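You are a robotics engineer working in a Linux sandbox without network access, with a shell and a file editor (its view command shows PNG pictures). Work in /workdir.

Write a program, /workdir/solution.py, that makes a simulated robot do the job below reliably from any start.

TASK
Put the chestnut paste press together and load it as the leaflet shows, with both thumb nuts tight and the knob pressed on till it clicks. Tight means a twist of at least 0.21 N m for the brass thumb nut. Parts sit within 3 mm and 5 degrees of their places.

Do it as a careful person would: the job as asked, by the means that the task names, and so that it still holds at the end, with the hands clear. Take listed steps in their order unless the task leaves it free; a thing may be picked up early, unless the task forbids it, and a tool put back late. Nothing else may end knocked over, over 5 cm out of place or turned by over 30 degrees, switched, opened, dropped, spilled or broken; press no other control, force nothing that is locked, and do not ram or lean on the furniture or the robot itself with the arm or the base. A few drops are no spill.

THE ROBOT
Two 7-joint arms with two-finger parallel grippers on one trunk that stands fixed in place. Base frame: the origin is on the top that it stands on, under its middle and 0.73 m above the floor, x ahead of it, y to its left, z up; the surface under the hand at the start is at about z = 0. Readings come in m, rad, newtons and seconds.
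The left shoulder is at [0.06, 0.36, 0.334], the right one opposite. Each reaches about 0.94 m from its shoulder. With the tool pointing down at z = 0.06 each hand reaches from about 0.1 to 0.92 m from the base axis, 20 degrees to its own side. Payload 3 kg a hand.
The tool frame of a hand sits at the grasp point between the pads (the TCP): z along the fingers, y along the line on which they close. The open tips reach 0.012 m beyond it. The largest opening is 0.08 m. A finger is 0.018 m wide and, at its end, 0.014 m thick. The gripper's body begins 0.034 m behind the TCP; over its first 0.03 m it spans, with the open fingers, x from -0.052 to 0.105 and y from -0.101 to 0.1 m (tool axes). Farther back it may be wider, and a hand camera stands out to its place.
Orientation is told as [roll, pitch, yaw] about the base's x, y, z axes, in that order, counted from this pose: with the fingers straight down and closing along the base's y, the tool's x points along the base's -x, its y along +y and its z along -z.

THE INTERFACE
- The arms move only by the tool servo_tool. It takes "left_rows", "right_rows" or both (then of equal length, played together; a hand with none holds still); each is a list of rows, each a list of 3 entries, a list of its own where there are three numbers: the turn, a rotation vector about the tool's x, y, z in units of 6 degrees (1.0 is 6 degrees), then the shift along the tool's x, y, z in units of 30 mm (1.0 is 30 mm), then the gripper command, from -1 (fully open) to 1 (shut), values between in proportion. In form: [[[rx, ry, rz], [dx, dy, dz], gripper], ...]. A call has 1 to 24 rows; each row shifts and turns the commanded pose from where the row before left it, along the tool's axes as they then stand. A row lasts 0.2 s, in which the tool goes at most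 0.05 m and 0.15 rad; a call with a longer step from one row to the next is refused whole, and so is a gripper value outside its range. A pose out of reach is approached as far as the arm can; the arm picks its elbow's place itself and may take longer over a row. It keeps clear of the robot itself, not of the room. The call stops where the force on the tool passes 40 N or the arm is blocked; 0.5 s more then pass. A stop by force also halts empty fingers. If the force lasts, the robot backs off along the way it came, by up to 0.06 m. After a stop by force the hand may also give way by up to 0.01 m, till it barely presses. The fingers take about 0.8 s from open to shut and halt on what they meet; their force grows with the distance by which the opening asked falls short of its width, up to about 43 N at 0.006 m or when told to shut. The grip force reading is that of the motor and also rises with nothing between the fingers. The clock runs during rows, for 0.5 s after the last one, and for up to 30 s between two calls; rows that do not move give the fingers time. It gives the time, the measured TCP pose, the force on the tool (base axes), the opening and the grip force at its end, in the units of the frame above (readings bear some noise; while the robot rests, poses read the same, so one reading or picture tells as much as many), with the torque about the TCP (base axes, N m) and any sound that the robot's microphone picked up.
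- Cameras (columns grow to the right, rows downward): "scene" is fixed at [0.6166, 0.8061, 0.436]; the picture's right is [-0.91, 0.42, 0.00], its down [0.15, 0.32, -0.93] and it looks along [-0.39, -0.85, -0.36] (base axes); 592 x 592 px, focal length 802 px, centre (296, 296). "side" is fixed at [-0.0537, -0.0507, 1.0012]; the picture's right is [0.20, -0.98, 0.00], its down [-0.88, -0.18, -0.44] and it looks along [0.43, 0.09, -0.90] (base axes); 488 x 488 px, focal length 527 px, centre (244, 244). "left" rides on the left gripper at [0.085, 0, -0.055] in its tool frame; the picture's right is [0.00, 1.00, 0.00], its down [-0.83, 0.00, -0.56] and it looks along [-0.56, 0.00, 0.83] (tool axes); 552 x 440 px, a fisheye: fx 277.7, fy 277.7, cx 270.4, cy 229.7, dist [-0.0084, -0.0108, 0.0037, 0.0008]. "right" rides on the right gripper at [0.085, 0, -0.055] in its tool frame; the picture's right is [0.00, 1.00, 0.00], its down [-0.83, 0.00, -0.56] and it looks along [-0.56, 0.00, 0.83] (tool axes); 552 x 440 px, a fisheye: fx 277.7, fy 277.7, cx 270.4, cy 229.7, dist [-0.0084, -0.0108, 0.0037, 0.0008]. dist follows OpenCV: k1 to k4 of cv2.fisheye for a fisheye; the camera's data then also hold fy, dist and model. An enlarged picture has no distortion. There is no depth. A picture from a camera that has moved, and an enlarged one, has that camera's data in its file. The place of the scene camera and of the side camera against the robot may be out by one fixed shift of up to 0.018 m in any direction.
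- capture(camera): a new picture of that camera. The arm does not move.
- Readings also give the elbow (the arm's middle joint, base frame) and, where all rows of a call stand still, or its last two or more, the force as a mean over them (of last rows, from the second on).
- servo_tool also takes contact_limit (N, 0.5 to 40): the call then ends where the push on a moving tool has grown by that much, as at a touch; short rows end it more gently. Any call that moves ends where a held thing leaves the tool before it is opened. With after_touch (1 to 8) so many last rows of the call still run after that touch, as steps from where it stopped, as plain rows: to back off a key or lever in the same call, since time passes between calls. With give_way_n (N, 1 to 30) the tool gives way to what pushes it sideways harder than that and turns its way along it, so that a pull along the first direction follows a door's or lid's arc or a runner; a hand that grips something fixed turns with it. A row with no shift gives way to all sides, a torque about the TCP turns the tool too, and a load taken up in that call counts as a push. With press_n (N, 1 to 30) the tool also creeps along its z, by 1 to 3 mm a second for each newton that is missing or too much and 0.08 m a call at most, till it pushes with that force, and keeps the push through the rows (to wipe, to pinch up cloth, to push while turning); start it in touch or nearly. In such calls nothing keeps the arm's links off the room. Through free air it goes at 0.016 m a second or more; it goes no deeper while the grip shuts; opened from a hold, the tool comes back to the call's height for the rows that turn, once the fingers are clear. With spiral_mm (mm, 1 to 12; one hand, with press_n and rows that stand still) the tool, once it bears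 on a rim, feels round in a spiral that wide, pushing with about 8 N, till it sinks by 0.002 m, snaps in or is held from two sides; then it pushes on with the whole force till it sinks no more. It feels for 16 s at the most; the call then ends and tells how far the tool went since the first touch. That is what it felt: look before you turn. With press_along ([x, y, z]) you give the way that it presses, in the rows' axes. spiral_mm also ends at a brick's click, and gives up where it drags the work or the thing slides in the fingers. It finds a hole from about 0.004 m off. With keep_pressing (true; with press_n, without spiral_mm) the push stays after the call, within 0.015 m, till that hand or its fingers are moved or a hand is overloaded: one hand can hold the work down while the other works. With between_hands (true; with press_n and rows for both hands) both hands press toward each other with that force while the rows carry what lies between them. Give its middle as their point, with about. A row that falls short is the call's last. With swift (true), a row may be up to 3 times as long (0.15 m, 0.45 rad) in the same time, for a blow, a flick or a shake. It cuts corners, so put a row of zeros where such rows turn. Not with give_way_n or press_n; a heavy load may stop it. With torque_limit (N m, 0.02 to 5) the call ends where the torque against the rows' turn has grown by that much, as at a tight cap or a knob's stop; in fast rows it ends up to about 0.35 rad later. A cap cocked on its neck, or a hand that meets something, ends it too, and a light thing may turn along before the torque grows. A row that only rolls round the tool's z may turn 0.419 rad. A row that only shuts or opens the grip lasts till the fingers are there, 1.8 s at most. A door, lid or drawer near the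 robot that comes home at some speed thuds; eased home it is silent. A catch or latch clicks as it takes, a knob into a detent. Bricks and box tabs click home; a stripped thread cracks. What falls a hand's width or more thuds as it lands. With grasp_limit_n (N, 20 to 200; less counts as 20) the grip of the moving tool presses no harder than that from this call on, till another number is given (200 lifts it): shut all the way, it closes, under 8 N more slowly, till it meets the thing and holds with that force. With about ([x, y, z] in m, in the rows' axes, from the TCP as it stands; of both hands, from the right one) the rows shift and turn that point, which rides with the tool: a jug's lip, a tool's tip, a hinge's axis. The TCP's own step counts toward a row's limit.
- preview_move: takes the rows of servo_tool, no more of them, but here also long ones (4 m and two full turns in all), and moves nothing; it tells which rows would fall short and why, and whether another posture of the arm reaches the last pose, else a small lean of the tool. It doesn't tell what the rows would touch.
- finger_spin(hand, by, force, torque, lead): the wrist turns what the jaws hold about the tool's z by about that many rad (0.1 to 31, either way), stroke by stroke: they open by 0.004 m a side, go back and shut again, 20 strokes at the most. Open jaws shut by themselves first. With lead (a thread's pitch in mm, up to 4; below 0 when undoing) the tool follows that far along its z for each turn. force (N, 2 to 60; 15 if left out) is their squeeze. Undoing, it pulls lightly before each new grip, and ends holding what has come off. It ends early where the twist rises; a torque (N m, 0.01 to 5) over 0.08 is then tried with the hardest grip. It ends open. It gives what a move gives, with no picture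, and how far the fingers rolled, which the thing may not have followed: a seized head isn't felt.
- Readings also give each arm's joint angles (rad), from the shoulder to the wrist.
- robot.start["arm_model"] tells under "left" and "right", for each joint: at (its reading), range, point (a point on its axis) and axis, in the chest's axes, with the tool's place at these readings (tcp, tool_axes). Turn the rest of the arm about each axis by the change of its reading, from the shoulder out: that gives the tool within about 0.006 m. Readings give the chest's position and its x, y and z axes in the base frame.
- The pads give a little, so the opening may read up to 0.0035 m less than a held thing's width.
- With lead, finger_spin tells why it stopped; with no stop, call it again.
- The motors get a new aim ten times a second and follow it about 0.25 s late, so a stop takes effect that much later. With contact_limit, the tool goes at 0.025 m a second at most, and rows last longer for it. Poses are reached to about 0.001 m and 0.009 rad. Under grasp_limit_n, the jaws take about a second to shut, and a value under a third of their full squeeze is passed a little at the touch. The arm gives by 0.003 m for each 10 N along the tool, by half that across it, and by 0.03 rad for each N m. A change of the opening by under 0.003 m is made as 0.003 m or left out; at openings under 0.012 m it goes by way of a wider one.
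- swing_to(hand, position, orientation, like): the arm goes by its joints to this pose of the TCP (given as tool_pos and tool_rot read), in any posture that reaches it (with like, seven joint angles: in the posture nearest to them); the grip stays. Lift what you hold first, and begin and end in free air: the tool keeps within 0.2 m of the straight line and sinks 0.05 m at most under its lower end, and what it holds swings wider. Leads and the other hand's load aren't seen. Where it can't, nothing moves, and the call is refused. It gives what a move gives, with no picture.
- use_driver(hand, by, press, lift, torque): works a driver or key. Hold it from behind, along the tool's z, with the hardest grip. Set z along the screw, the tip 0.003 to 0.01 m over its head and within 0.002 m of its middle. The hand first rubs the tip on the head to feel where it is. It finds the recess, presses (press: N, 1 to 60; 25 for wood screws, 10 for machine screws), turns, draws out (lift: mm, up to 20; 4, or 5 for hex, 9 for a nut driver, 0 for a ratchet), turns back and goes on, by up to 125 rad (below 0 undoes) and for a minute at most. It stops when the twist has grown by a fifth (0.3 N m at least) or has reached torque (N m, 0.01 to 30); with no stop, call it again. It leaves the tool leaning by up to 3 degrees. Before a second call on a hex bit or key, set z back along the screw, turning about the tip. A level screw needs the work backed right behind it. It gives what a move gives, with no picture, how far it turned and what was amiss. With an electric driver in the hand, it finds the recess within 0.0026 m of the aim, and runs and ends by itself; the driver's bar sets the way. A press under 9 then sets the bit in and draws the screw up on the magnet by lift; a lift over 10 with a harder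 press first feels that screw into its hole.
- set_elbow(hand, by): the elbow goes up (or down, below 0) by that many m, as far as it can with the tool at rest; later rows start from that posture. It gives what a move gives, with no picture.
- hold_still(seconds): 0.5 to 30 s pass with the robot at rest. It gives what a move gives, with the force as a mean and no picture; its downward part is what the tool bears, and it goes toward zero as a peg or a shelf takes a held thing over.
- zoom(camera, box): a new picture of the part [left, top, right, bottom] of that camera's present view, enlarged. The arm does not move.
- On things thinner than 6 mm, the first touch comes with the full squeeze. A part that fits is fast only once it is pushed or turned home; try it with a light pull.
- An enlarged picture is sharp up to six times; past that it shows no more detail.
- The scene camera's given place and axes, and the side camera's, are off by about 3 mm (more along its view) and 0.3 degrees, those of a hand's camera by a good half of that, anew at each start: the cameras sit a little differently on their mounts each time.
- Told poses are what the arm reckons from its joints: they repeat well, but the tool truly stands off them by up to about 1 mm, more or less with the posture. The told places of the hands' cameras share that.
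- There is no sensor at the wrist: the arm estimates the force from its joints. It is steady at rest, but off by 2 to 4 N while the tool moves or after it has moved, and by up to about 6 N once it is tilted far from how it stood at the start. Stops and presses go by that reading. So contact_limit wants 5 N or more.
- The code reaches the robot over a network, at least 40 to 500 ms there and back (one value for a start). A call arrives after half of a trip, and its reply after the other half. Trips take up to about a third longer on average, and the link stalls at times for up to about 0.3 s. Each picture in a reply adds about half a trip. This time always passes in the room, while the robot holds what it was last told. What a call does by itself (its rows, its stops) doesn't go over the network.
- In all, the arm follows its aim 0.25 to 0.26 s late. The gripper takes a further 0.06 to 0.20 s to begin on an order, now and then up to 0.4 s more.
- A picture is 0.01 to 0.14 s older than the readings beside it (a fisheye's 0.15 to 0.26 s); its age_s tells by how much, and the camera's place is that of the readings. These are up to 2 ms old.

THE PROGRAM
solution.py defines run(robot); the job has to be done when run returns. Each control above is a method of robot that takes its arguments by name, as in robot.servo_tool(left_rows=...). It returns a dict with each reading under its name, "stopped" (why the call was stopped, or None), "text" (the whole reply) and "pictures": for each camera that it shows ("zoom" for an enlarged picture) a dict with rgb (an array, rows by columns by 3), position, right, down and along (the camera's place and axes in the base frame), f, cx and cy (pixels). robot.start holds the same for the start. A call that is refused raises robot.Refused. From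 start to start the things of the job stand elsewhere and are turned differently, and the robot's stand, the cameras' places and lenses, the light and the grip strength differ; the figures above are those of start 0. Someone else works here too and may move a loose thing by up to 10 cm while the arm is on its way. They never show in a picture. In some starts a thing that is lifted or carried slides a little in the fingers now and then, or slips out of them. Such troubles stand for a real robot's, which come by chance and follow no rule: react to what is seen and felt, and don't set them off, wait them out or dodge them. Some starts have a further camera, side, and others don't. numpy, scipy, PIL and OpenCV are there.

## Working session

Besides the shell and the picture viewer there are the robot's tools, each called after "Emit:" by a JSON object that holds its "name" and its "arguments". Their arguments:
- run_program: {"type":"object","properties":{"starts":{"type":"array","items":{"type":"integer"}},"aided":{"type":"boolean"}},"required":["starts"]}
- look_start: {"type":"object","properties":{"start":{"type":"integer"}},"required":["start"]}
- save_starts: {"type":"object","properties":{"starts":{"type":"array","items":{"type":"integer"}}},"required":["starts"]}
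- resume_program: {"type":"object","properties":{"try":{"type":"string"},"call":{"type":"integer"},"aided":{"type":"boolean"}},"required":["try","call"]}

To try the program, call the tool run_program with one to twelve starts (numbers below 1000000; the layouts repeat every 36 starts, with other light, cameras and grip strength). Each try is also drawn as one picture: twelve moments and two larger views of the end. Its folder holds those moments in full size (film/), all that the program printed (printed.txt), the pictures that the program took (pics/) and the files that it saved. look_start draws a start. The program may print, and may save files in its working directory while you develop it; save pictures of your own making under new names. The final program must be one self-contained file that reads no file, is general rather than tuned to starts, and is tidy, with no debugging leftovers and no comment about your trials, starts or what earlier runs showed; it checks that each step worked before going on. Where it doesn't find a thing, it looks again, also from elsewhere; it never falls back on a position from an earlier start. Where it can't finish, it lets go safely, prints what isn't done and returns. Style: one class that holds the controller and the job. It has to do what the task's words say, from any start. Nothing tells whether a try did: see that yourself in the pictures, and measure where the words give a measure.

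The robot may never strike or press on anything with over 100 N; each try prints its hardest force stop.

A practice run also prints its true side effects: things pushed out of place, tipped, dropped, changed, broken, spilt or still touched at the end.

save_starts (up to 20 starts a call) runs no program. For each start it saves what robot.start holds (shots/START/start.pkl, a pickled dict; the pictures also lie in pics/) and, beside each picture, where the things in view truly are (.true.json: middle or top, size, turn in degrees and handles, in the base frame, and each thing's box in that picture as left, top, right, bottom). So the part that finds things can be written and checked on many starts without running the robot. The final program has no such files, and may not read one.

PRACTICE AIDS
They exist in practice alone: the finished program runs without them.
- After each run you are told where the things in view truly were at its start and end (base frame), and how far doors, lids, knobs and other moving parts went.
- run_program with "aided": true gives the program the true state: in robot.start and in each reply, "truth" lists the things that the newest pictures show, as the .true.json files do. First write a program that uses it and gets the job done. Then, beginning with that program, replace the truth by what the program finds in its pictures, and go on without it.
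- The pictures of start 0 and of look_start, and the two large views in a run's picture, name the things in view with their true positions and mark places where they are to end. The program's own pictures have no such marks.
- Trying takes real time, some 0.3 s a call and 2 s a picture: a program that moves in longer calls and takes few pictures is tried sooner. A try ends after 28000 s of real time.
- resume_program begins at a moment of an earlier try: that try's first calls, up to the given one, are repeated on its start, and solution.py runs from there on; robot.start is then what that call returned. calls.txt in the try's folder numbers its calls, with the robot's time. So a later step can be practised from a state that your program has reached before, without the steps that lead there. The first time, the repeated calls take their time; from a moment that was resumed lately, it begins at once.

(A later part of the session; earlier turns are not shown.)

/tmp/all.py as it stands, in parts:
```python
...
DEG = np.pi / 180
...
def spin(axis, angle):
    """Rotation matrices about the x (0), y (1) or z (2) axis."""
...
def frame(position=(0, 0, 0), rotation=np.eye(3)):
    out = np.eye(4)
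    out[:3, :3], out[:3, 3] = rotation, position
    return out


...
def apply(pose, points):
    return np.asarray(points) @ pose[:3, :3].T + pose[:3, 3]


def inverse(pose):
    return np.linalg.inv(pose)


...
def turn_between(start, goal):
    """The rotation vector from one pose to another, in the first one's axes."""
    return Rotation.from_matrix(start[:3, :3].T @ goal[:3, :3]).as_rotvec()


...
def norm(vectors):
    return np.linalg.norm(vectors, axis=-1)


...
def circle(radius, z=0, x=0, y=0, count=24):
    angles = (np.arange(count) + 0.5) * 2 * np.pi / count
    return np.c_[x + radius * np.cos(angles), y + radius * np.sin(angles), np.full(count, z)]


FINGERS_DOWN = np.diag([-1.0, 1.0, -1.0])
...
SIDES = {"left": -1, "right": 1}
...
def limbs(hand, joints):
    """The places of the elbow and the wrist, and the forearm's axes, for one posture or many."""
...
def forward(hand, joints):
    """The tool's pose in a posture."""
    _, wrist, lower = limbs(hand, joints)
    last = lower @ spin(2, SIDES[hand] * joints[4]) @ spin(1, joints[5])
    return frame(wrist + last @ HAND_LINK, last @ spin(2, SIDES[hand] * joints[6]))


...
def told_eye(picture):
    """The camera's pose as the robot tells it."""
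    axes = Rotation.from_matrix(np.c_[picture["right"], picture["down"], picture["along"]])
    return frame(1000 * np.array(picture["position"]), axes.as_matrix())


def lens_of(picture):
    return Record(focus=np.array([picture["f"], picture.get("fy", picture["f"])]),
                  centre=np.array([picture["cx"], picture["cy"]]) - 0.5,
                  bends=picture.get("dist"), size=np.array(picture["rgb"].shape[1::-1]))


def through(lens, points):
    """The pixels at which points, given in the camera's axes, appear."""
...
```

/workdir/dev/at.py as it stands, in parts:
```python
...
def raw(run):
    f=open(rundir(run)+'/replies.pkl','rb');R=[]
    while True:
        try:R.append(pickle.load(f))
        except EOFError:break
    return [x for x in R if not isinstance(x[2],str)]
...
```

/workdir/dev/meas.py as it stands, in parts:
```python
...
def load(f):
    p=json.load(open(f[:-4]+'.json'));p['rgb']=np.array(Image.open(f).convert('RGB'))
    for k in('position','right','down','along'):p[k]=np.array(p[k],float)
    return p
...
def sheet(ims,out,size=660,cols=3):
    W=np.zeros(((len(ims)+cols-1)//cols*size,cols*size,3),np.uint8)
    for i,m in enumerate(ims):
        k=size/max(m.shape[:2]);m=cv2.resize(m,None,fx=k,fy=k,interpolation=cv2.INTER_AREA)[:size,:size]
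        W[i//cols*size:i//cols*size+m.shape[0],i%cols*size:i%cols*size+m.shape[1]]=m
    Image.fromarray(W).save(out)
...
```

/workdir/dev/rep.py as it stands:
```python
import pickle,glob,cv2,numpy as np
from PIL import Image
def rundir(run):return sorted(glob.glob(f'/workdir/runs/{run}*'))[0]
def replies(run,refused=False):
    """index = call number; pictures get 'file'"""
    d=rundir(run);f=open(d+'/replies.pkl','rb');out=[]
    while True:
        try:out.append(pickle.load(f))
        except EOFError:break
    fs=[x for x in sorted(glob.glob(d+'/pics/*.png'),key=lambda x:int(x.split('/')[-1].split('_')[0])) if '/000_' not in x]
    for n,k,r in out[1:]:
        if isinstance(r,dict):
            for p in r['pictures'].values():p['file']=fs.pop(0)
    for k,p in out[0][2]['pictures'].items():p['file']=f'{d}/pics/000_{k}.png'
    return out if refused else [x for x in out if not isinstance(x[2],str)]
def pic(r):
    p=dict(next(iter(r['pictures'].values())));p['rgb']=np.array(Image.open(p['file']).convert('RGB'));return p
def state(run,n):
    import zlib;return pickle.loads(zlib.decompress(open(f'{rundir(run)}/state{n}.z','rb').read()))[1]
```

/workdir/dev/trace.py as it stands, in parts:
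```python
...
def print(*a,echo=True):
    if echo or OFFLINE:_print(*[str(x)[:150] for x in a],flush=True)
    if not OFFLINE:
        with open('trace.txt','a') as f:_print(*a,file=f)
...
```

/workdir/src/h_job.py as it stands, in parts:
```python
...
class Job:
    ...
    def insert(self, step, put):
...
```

```bash
cd /workdir && dev/py <<'EOF'
from plantest3 import *
ims=[]
for st in (0,3):
  S=pickle.load(open(f'shots/{st}/start.pkl','rb'))
  for cam in ('scene','side'):
    if cam not in S['pictures']:continue
    p=S['pictures'][cam];im=cv2.resize(p['rgb'],None,fx=2,fy=2).copy();L=lens_of(p);E=told_eye(p)
    for h in SIDES:
        q=np.array(S[h+'_joint angles']);e,w,low=limbs(h,q);ax=low@spin(2,SIDES[h]*q[4])
        for y,c in((0,(0,255,0)),(-125,(255,0,0)),(125,(0,0,255))):
            for z in (0,-100):
                px=through(L,apply(inverse(E),w+ax@(0,y,z)))
                cv2.circle(im,tuple((px*2).astype(int).tolist()),9,c,-1)
    ims.append(im)
sheet(ims,700,2)
EOF
```

```text
Traceback (most recent call last):
  File "/tmp/snipFoo1.py", line 5, in <module>
    S=pickle.load(open(f'shots/{st}/start.pkl','rb'))
                  ~~~~^^^^^^^^^^^^^^^^^^^^^^^^^^^^^^
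FileNotFoundError: [Errno 2] No such file or directory: 'shots/0/start.pkl'
```

View /workdir/pics/a.png

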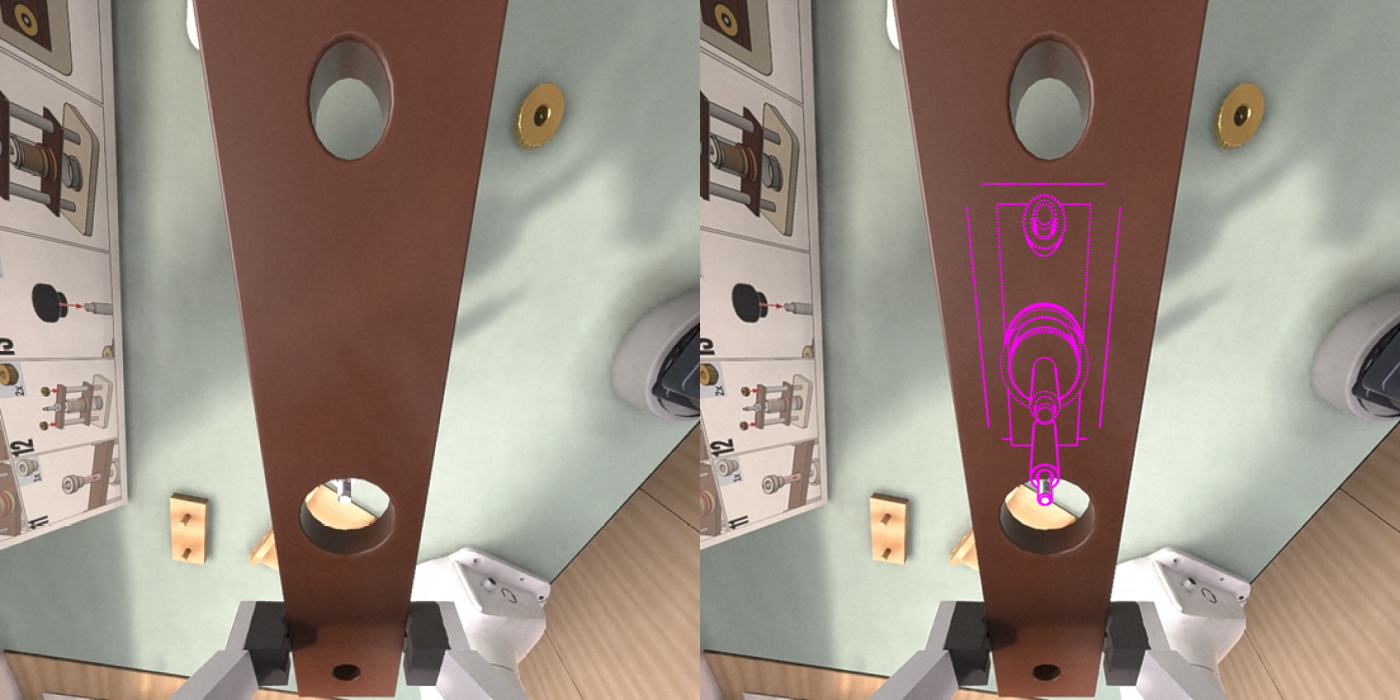

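```bash
cd /workdir && ls shots | tr '\n' ' '; dev/py <<'EOF'
from plantest3 import *
ims=[]
for st in range(1,12):
  S=pickle.load(open(f'/workdir/shots/{st}/start.pkl','rb'))
  for cam in ('side',):
    if cam not in S['pictures']:continue
    p=S['pictures'][cam];im=cv2.resize(p['rgb'],None,fx=2,fy=2).copy();L=lens_of(p);E=told_eye(p)
    for h in SIDES:
        q=np.array(S[h+'_joint angles']);e,w,low=limbs(h,q);ax=low@spin(2,SIDES[h]*q[4])
        for y,c in((0,(0,255,0)),(-125,(255,0,0)),(125,(0,0,255))):
            for z in (0,-100):
                px=through(L,apply(inverse(E),w+ax@(0,y,z)))
                cv2.circle(im,tuple((px*2).astype(int).tolist()),9,c,-1)
    ims.append(im)
sheet(ims[:4],550,2)
EOF
```

```text
0 1 10 11 12 13 14 15 16 17 18 19 2 3 4 5 6 7 8 9 
```

View /workdir/pics/a.png

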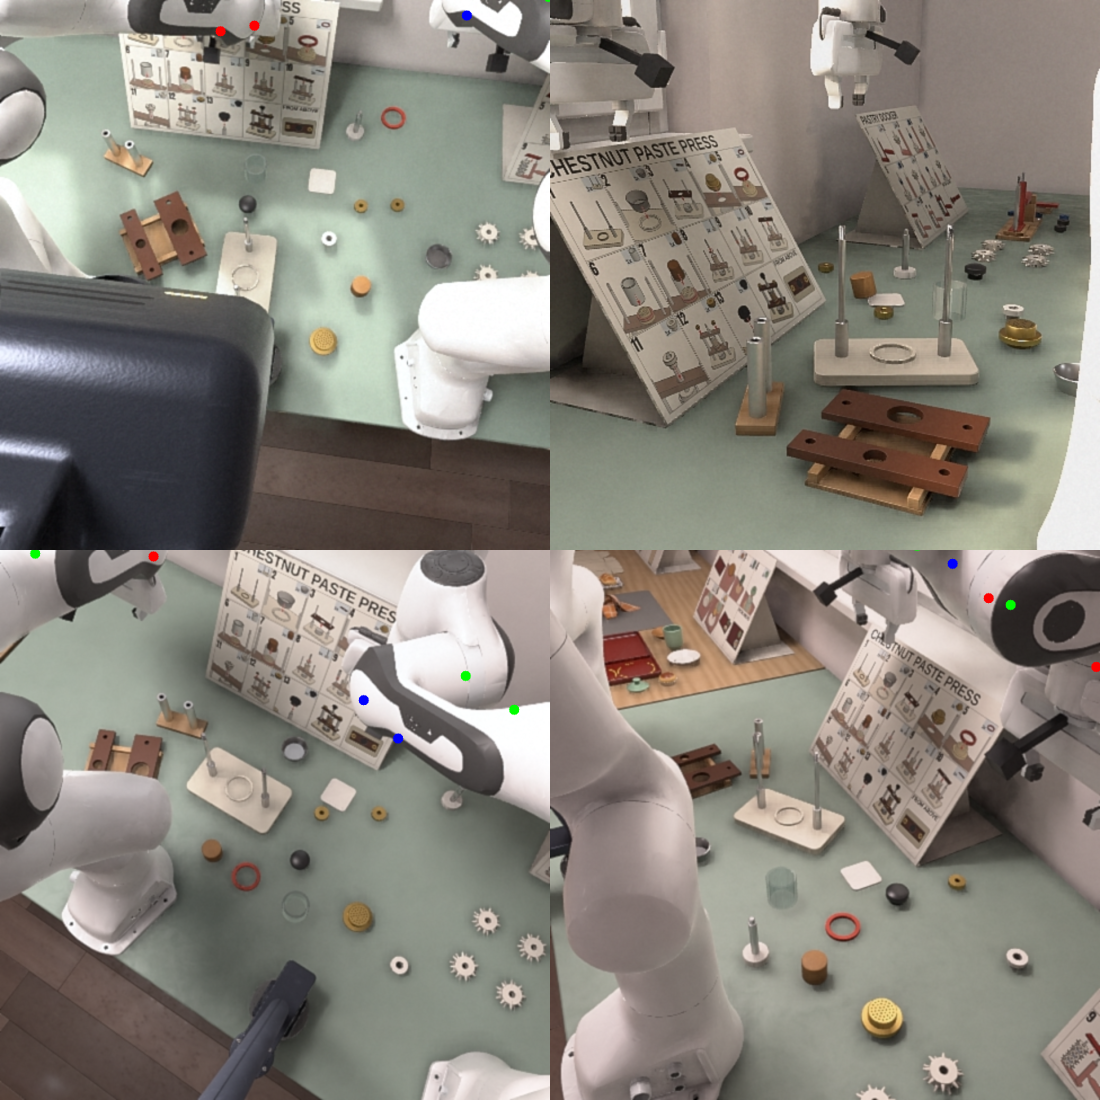

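```bash
cd /workdir && dev/py <<'EOF'
from plantest3 import *
ims=[];tags=[]
for st in range(1,20):
  S=pickle.load(open(f'/workdir/shots/{st}/start.pkl','rb'))
  for cam in ('side','scene'):
    if cam not in S['pictures']:continue
    p=S['pictures'][cam];L=lens_of(p);E=told_eye(p)
    for h in SIDES:
        im=cv2.resize(p['rgb'],None,fx=2,fy=2).copy()
        q=np.array(S[h+'_joint angles']);T=forward(h,q)
        px=through(L,apply(inverse(E),apply(T,[(0,-90,-120),(0,90,-120),(0,0,-120)])))
        if not((px>5)&(px<L.size-5)).all():continue
        for a,c in zip(px,((255,0,0),(0,0,255))):cv2.circle(im,tuple((a*2).astype(int).tolist()),5,c,-1)
        c=(px[2]*2).astype(int);r=220;x0,y0=np.clip(c-r,0,2*L.size-2*r)
        ims.append((norm(px[0]-px[1]),im[y0:y0+2*r,x0:x0+2*r],f'{st} {cam} {h}',h))
out=[]
for h in SIDES:out+=sorted([i for i in ims if i[3]==h],key=lambda i:-i[0])[:3]
print(len(ims),[o[2] for o in out])
sheet([o[1] for o in out],360,3,tags=[o[2] for o in out])
EOF
```

```text
25 ['19 side left', '11 side left', '12 scene left', '3 side right', '13 side right', '19 side right']
```

View /workdir/pics/a.png

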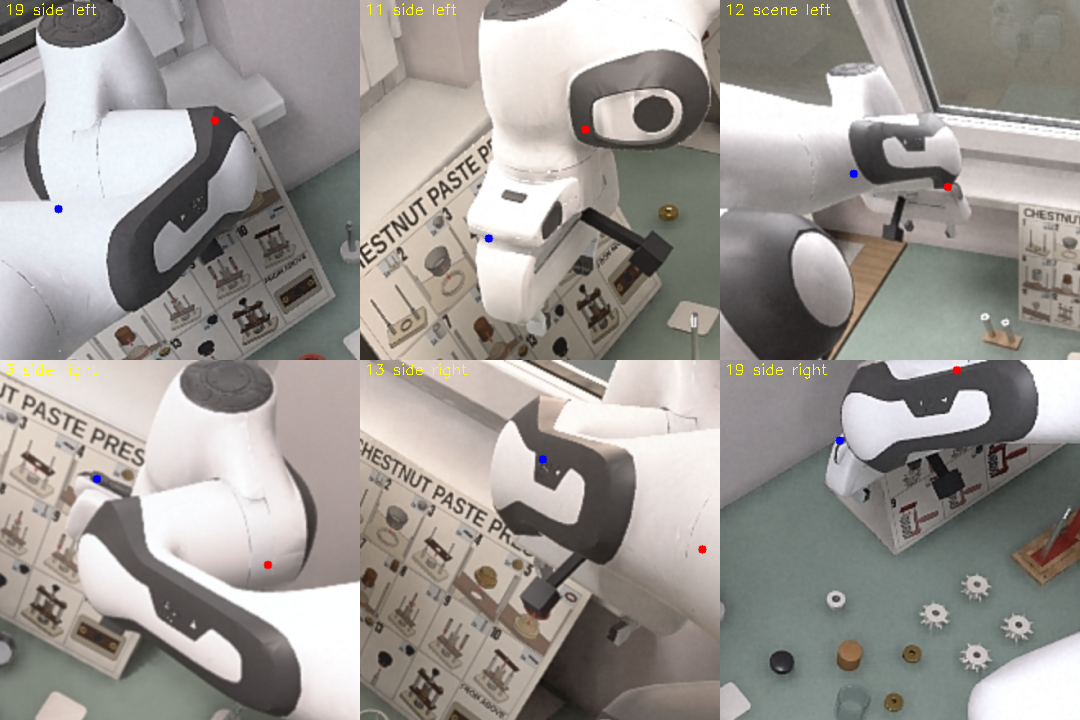

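```bash
cd /workdir && dev/py <<'EOF'
from plantest3 import *
ims=[];tags=[]
for st in range(1,20):
  S=pickle.load(open(f'/workdir/shots/{st}/start.pkl','rb'))
  for cam in ('side','scene'):
    if cam not in S['pictures']:continue
    p=S['pictures'][cam];L=lens_of(p);E=told_eye(p)
    if E[2,3]>640:continue
    for h in SIDES:
        im=cv2.resize(p['rgb'],None,fx=2,fy=2).copy()
        q=np.array(S[h+'_joint angles']);T=forward(h,q)
        px=through(L,apply(inverse(E),apply(T,[(0,-100,-60),(0,100,-60),(0,0,-70),(85,0,-55)])))
        if not((px>10)&(px<L.size-5)).all():continue
        for a,c in zip(px,((255,0,0),(0,0,255),(255,255,0),(0,255,0))):cv2.circle(im,tuple((a*2).astype(int).tolist()),4,c,-1)
        c=(px[2]*2).astype(int);r=190;x0,y0=np.clip(c-r,0,2*L.size-2*r)
        ims.append((px[2,1],im[y0:y0+2*r,x0:x0+2*r],f'{st} {cam} {h}',h))
out=[]
for h in SIDES:out+=sorted([i for i in ims if i[3]==h],key=lambda i:-i[0])[:4]
print(len(ims),[o[2] for o in out])
sheet([o[1] for o in out],300,4,tags=[o[2] for o in out])
EOF
```

```text
24 ['15 scene left', '8 scene left', '6 scene left', '10 scene left', '18 scene right', '3 scene right', '8 scene right', '16 scene right']
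```

View /workdir/pics/a.png

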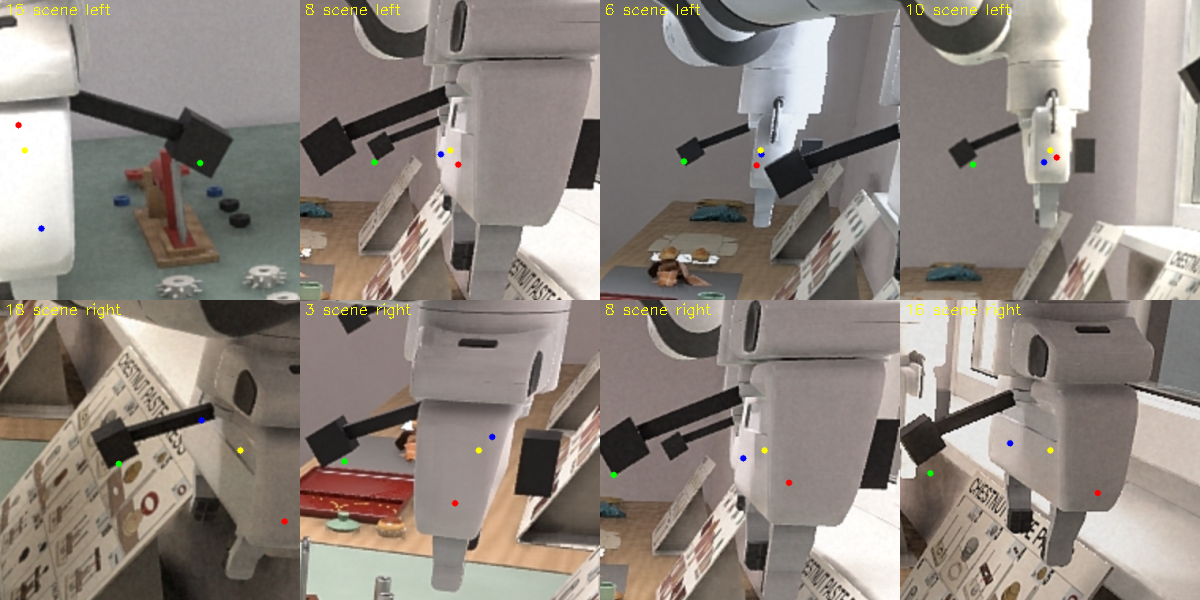

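```bash
cd /workdir && cat > dev/nuts.py <<'EOF'
import sys;sys.path.insert(0,'/workdir/dev')
from at import *
def P(r,h):return frame(1000*np.array(r[h+'_tool_pos']),Rotation.from_euler('xyz',r[h+'_tool_rot']).as_matrix()@FINGERS_DOWN)
for run in sys.argv[1:]:
    R=raw(run);seq=[];last=-99
    for n,(name,kw,r) in enumerate(R):
        if name=='servo_tool' and 'torque_limit' in kw:
            h='left' if 'left_rows' in kw else 'right'
            if n-last>8:seq.append([])
            last=n
            a,b,c=P(R[n-2][2],h),P(R[n-1][2],h),P(r,h)
            F=lambda k,T:(np.array(R[k][2][h+'_contact_force'])@T[:3,:3])[:2]
            ang=(turn_between(b,c)[2]+1)%(2*np.pi)-1
            seq[-1].append(np.r_[F(n-1,b),F(n,c),ang,kw['torque_limit'],bool(r['stopped']),r[h+'_gripper_force'],h=='left'])
    for S in seq:
        S=np.array(S);f=S[S[:,5]>.5]
        print(run,'L' if S[0,-1] else 'R','grip %.0f'%S[:,7].mean(),'n',len(f),'Fgrip',f[:6,:2].mean(0),'Fend',f[:6,2:4].mean(0),'late',f[-3:,:2].mean(0),f[-3:,2:4].mean(0),'tot %.0f'%f[:,4].sum(),'slow',S[S[:,5]<.5][:,4])
EOF
python3 dev/nuts.py 044_start0 044_start2 044_start4 044_start5 045_start6 045_start7 045_start8 045_start9; grep -i -E "nut|twist" runs/045_start9/*.txt | grep -v trace | head; ls runs/045_start9 | head -30 | tr '\n' ' '
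```

```text
044_start0 L grip 30 n 13 Fgrip [ 0.95 -0.87] Fend [1.04 2.37] late [ 1.15 -1.33] [-0.96 -2.15] tot 52 slow [0.14 0.13]
044_start0 R grip 29 n 13 Fgrip [-1.49 -1.73] Fend [ 3.28 -0.4 ] late [-0.39 -2.07] [ 1.33 -0.38] tot 53 slow [0.13 0.13]
044_start2 L grip 31 n 13 Fgrip [1.64 1.31] Fend [-0.98 -0.62] late [ 0.99 -0.54] [-2.35 -1.31] tot 52 slow [0.03 0.09]
044_start2 R grip 29 n 16 Fgrip [ 0.13 -1.12] Fend [0.44 1.85] late [ 0.28 -0.13] [ 0.28 -1.99] tot 49 slow [0.37]
044_start2 L grip 31 n 13 Fgrip [1.12 2.27] Fend [-2.14 -1.09] late [2.25 2.5 ] [-0.77  0.29] tot 52 slow [0.02 0.03]
044_start4 R grip 29 n 13 Fgrip [-0.95 -0.57] Fend [-1.62  2.87] late [0.42 0.26] [2.03 3.14] tot 52 slow [0.2  0.18]
044_start4 L grip 30 n 12 Fgrip [0.37 0.47] Fend [-1.19  0.15] late [0.24 1.02] [-0.51  0.21] tot 49 slow [0.08 0.12]
044_start5 L grip 30 n 12 Fgrip [ 1.   -0.45] Fend [0.01 0.74] late [0.9  0.33] [1.02 1.31] tot 49 slow [0.18 0.05]
044_start5 L grip 30 n 13 Fgrip [0.6  1.49] Fend [-1.94  0.86] late [1.36 1.24] [-0.39  1.42] tot 52 slow [0.18 0.2 ]
045_start6 R grip 30 n 58 Fgrip [ 1.27 -0.05] Fend [2.14 0.81] late [ 0.93 -0.54] [1.47 1.57] tot 50 slow [0.06 0.12]
045_start6 R grip 30 n 12 Fgrip [0.45 3.01] Fend [-1.98 -4.62] late [-1.45  3.28] [-2.05 -2.13] tot 50 slow [0.01 0.11]
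045_start7 L grip 33 n 12 Fgrip [-1.55 -0.86] Fend [ 2.71 -0.73] late [-1.81 -2.  ] [-0.42 -2.75] tot 50 slow [0.13 0.12]
045_start7 L grip 33 n 12 Fgrip [-1.7  -1.01] Fend [ 1.82 -3.55] late [-1.25  0.88] [-0.56 -4.82] tot 50 slow [0.01 0.03]
045_start8 R grip 32 n 12 Fgrip [ 1.95 -0.46] Fend [0.99 2.22] late [ 1.92 -1.36] [-0.43 -0.03] tot 50 slow [0.01 0.09]
045_start8 R grip 32 n 12 Fgrip [ 1.28 -0.25] Fend [0.9  0.78] late [1.34 0.25] [-2.17 -0.11] tot 50 slow [0.03 0.02]
045_start9 L grip 29 n 12 Fgrip [-0.76  0.41] Fend [ 3.97 10.36] late [-1.36  1.98] [4.31 8.77] tot 50 slow [0.06 0.06]
045_start9 L grip 28 n 11 Fgrip [0.91 4.14] Fend [2.91 4.28] late [-0.97  4.81] [4.99 0.33] tot 44 slow []
045_start9 R grip 29 n 13 Fgrip [ 0.99 -0.87] Fend [-0.42  0.58] late [-0.41  0.75] [0.47 0.57] tot 52 slow [0.03 0.13]
runs/045_start9/printed.txt:nut: the fingers have lost the nut
runs/045_start9/printed.txt:nut: the nut is not where it was
calls.txt film film.png pics printed.txt replies.pkl solution.py state131.z state171.z state207.z state245.z state275.z state311.z state343.z state36.z state412.z state465.z state575.z state67.z state736.z state802.z state905.z state99.z trace.txt 
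```

```bash
cd /workdir && grep -n -E "roll<screw" runs/045_start6/trace.txt | grep -E "w=2" | sed -E 's/ +/ /g' | cut -c1-170 | sed -n '7,16p;55,64p'; dev/py <<'EOF'
from plantest3 import *
R=raw('045_start9')
for n in (653,658,663,668,673):
    print(n,list(R[n][2].get('pictures',{})),[(t['name'],t['centre'],t['yaw']) for t in R[n][2].get('truth') or [] if t['name'] in('press base','brass thumb nut')])
EOF
grep -h "drag<" runs/04[23]*/trace.txt | sed -E 's/ +/ /g' | cut -c1-120 | head
```

```text
668:#634 1054s . r roll<screw_down [223.4 314.2 185.7] w=27.1 F [ 0.4 -4.2 2.8] tq 0.17 
673:#639 1061s . r roll<screw_down [223.5 314.2 185.1] w=26.6 F [ 1.6 -2.5 2.5] tq 0.1 
678:#644 1067s . r roll<screw_down [223.1 314.6 185.8] w=27.1 F [1.9 0. 1.4] tq -0.01 
683:#649 1073s . r roll<screw_down [223. 314.7 185.2] w=26.6 F [0.9 1. 1.9] tq 0.1 
688:#654 1079s . r roll<screw_down [223.3 314.5 184.9] w=27.1 F [ 1.1 -2.9 1.9] tq -0.07 
693:#659 1085s . r roll<screw_down [223.3 314.3 185.3] w=26.9 F [2.2 0.9 1.5] tq -0.05 
698:#664 1091s . r roll<screw_down [223.4 314.4 185.1] w=26.9 F [ 1.1 -4.9 4.6] tq 0.09 
703:#669 1098s . r roll<screw_down [223.2 314.4 184.5] w=26.9 F [-0.1 -4.4 3.7] tq 0.04 
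708:#674 1104s . r roll<screw_down [223.3 314.6 185.3] w=26.9 F [-1.3 -2.8 1.9] tq -0.04 
713:#679 1110s . r roll<screw_down [223.3 314.5 184.4] w=27.1 F [1.2 0.8 1.6] tq 0.09 
908:#874 1359s . r roll<screw_down [222.8 314.9 182. ] w=27.1 F [1.5 1.5 2.2] tq -0.09 
913:#879 1366s . r roll<screw_down [222.8 314.9 182.3] w=26.9 F [0.7 0.1 0.8] tq 0.26 
918:#884 1372s . r roll<screw_down [223. 314.7 181.6] w=27.1 F [-1.8 -3.3 2. ] tq 0.26 
923:#889 1379s . r roll<screw_down [223. 314.6 182.1] w=27.1 F [ 0.2 -3.2 0.5] tq 0.05 
928:#894 1385s . r roll<screw_down [223.6 314.8 181.5] w=26.6 F [ 0.8 -0.2 2.5] tq 0.16 STOP the torque grew by the amount asked; the commanded pose is 
933:#899 1391s . r roll<screw_down [223.1 314.7 181.4] w=26.6 F [0.3 0.4 1.4] tq -0.03 STOP the torque grew by the amount asked; the commanded pose is 
982:#943 1455s . r roll<screw_down [346.4 322. 185.4] w=26.6 F [ 1.7 -4.8 2. ] tq 0.01 
987:#948 1465s . r roll<screw_down [345.9 322.4 185. ] w=27.1 F [-2.7 -7. 0.3] tq 0.17 
992:#953 1475s . r roll<screw_down [345.9 322.5 183.8] w=27.1 F [-0.4 -3. -0.1] tq 0.1 
997:#958 1484s . r roll<screw_down [346.5 322.1 183.5] w=27.1 F [-2.2 -4.8 0.6] tq 0.11 
653 [] [('press base', [0.313, 0.193, 0.089], 52.0), ('brass thumb nut', [0.275, 0.145, 0.169], 97.0), ('brass thumb nut', [0.352, 0.242, 0.171], -24.0)]
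658 [] [('press base', [0.314, 0.194, 0.089], 51.0), ('brass thumb nut', [0.275, 0.145, 0.169], 97.0), ('brass thumb nut', [0.352, 0.242, 0.17], 96.0)]
663 [] [('press base', [0.314, 0.194, 0.089], 51.0), ('brass thumb nut', [0.275, 0.146, 0.169], 97.0), ('brass thumb nut', [0.353, 0.242, 0.169], -144.0)]
668 [] [('press base', [0.316, 0.193, 0.089], 50.0), ('brass thumb nut', [0.276, 0.146, 0.169], 96.0), ('brass thumb nut', [0.355, 0.241, 0.169], -179.0)]
673 [] [('press base', [0.317, 0.181, 0.093], 44.0), ('brass thumb nut', [0.269, 0.135, 0.17], 90.0), ('brass thumb nut', [0.358, 0.222, 0.176], 174.0)]
```

```bash
cd /workdir && cat > dev/nuts.py <<'EOF'
import sys;sys.path.insert(0,'/workdir/dev')
from at import *
def P(r,h):return frame(1000*np.array(r[h+'_tool_pos']),Rotation.from_euler('xyz',r[h+'_tool_rot']).as_matrix()@FINGERS_DOWN)
def T(r,name,p):return min((t for t in r['truth'] if t['name']==name),key=lambda t:norm(np.array(t['centre'])*1000-p))
for run in sys.argv[1:]:
    R=raw(run);seq=[];last=-99
    for n,(name,kw,r) in enumerate(R):
        if name=='servo_tool' and 'torque_limit' in kw:
            h='left' if 'left_rows' in kw else 'right'
            if n-last>9:seq.append([])
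            last=n
            b,c=P(R[n-1][2],h),P(r,h)
            ang=(turn_between(b,c)[2]+1)%(2*np.pi)-1
            n0,n1=(T(R[k][2],'brass thumb nut',c[:3,3]) for k in (n-1,n+1))
            d=(n0['yaw']-n1['yaw']+60)%360-60
            seq[-1].append((ang/DEG,d,kw['torque_limit'],bool(r['stopped']),n0['centre'][2]*1000))
    for S in seq:
        S=np.array(S);k=next((i for i in range(len(S)) if S[i,0]-S[i,1]>12 and S[:i,0].sum()>400),len(S)-3)
        print(run,'z0 %.0f'%S[0,4],'nut total %.0f'%S[:,1].sum(),' '.join('%.0f/%.0f%s'%(a,d,'!'*int(s)) for a,d,l,s,z in S[k:][:9]))
EOF
python3 dev/nuts.py 042_start11 043_start13 043_start10 044_start0 044_start2 044_start4 044_start5 045_start6 045_start7 045_start8 045_start9
```

```text
042_start11 z0 176 nut total 2173 240/202 240/1 240/0 240/1 18/0! 2/0!
042_start11 z0 176 nut total 2178 103/88 97/8 97/1 97/0 97/0 97/1 97/0 97/0 2/1!
043_start13 z0 176 nut total 2182 241/67 240/0 240/1 7/0! 7/0!
043_start13 z0 176 nut total 2181 240/91 240/1 240/1 1/0! 2/0!
043_start10 z0 176 nut total 2187 241/92 241/1 241/1 2/0! 1/0!
043_start10 z0 176 nut total 2180 240/128 240/0 241/1 240/1 3/0! 1/0!
044_start0 z0 176 nut total 2176 240/162 240/0 241/1 240/1 8/0! 7/0!
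044_start0 z0 176 nut total 2180 240/132 240/0 241/1 240/0 7/0! 7/0!
044_start2 z0 176 nut total 2177 240/166 241/0 240/1 234/0 2/-1! 5/0!
044_start2 z0 176 nut total 2179 170/91! 44/2! 60/0! 66/1! 241/2 125/0! 21/0!
044_start2 z0 169 nut total 6 240/1 235/0 241/1 241/0 241/1 241/0 241/0 240/1 241/0
044_start4 z0 176 nut total 2176 240/146 240/0 240/1 240/0 12/0! 10/0!
044_start4 z0 176 nut total 2179 240/80 240/1 240/0 5/0! 7/0!
044_start5 z0 176 nut total 2179 240/98 240/1 240/1 10/0! 3/0!
044_start5 z0 176 nut total 2177 241/137 240/1 241/0 240/1 10/0! 12/0!
045_start6 z0 176 nut total 2178 51/15 52/1 51/1 51/0 51/0 52/0 52/1 52/0 51/0
045_start6 z0 176 nut total 2179 240/8 240/2 240/1 1/0! 6/0!
045_start7 z0 176 nut total 2179 240/11 240/1 240/1 7/-1! 7/0!
045_start7 z0 176 nut total 2181 241/12 240/0 241/1 1/0! 2/0!
045_start8 z0 176 nut total 2173 241/6 241/0 241/1 1/0! 5/0!
045_start8 z0 176 nut total 2176 240/14 241/1 240/0 2/0! 1/0!
045_start9 z0 176 nut total 2174 241/8 241/1 241/0 4/0! 4/0!
045_start9 z0 177 nut total 2205 241/36 124/13!
045_start9 z0 169 nut total 11 241/1 241/0 241/0 240/1 240/0 240/0 241/1 240/0 240/0
```

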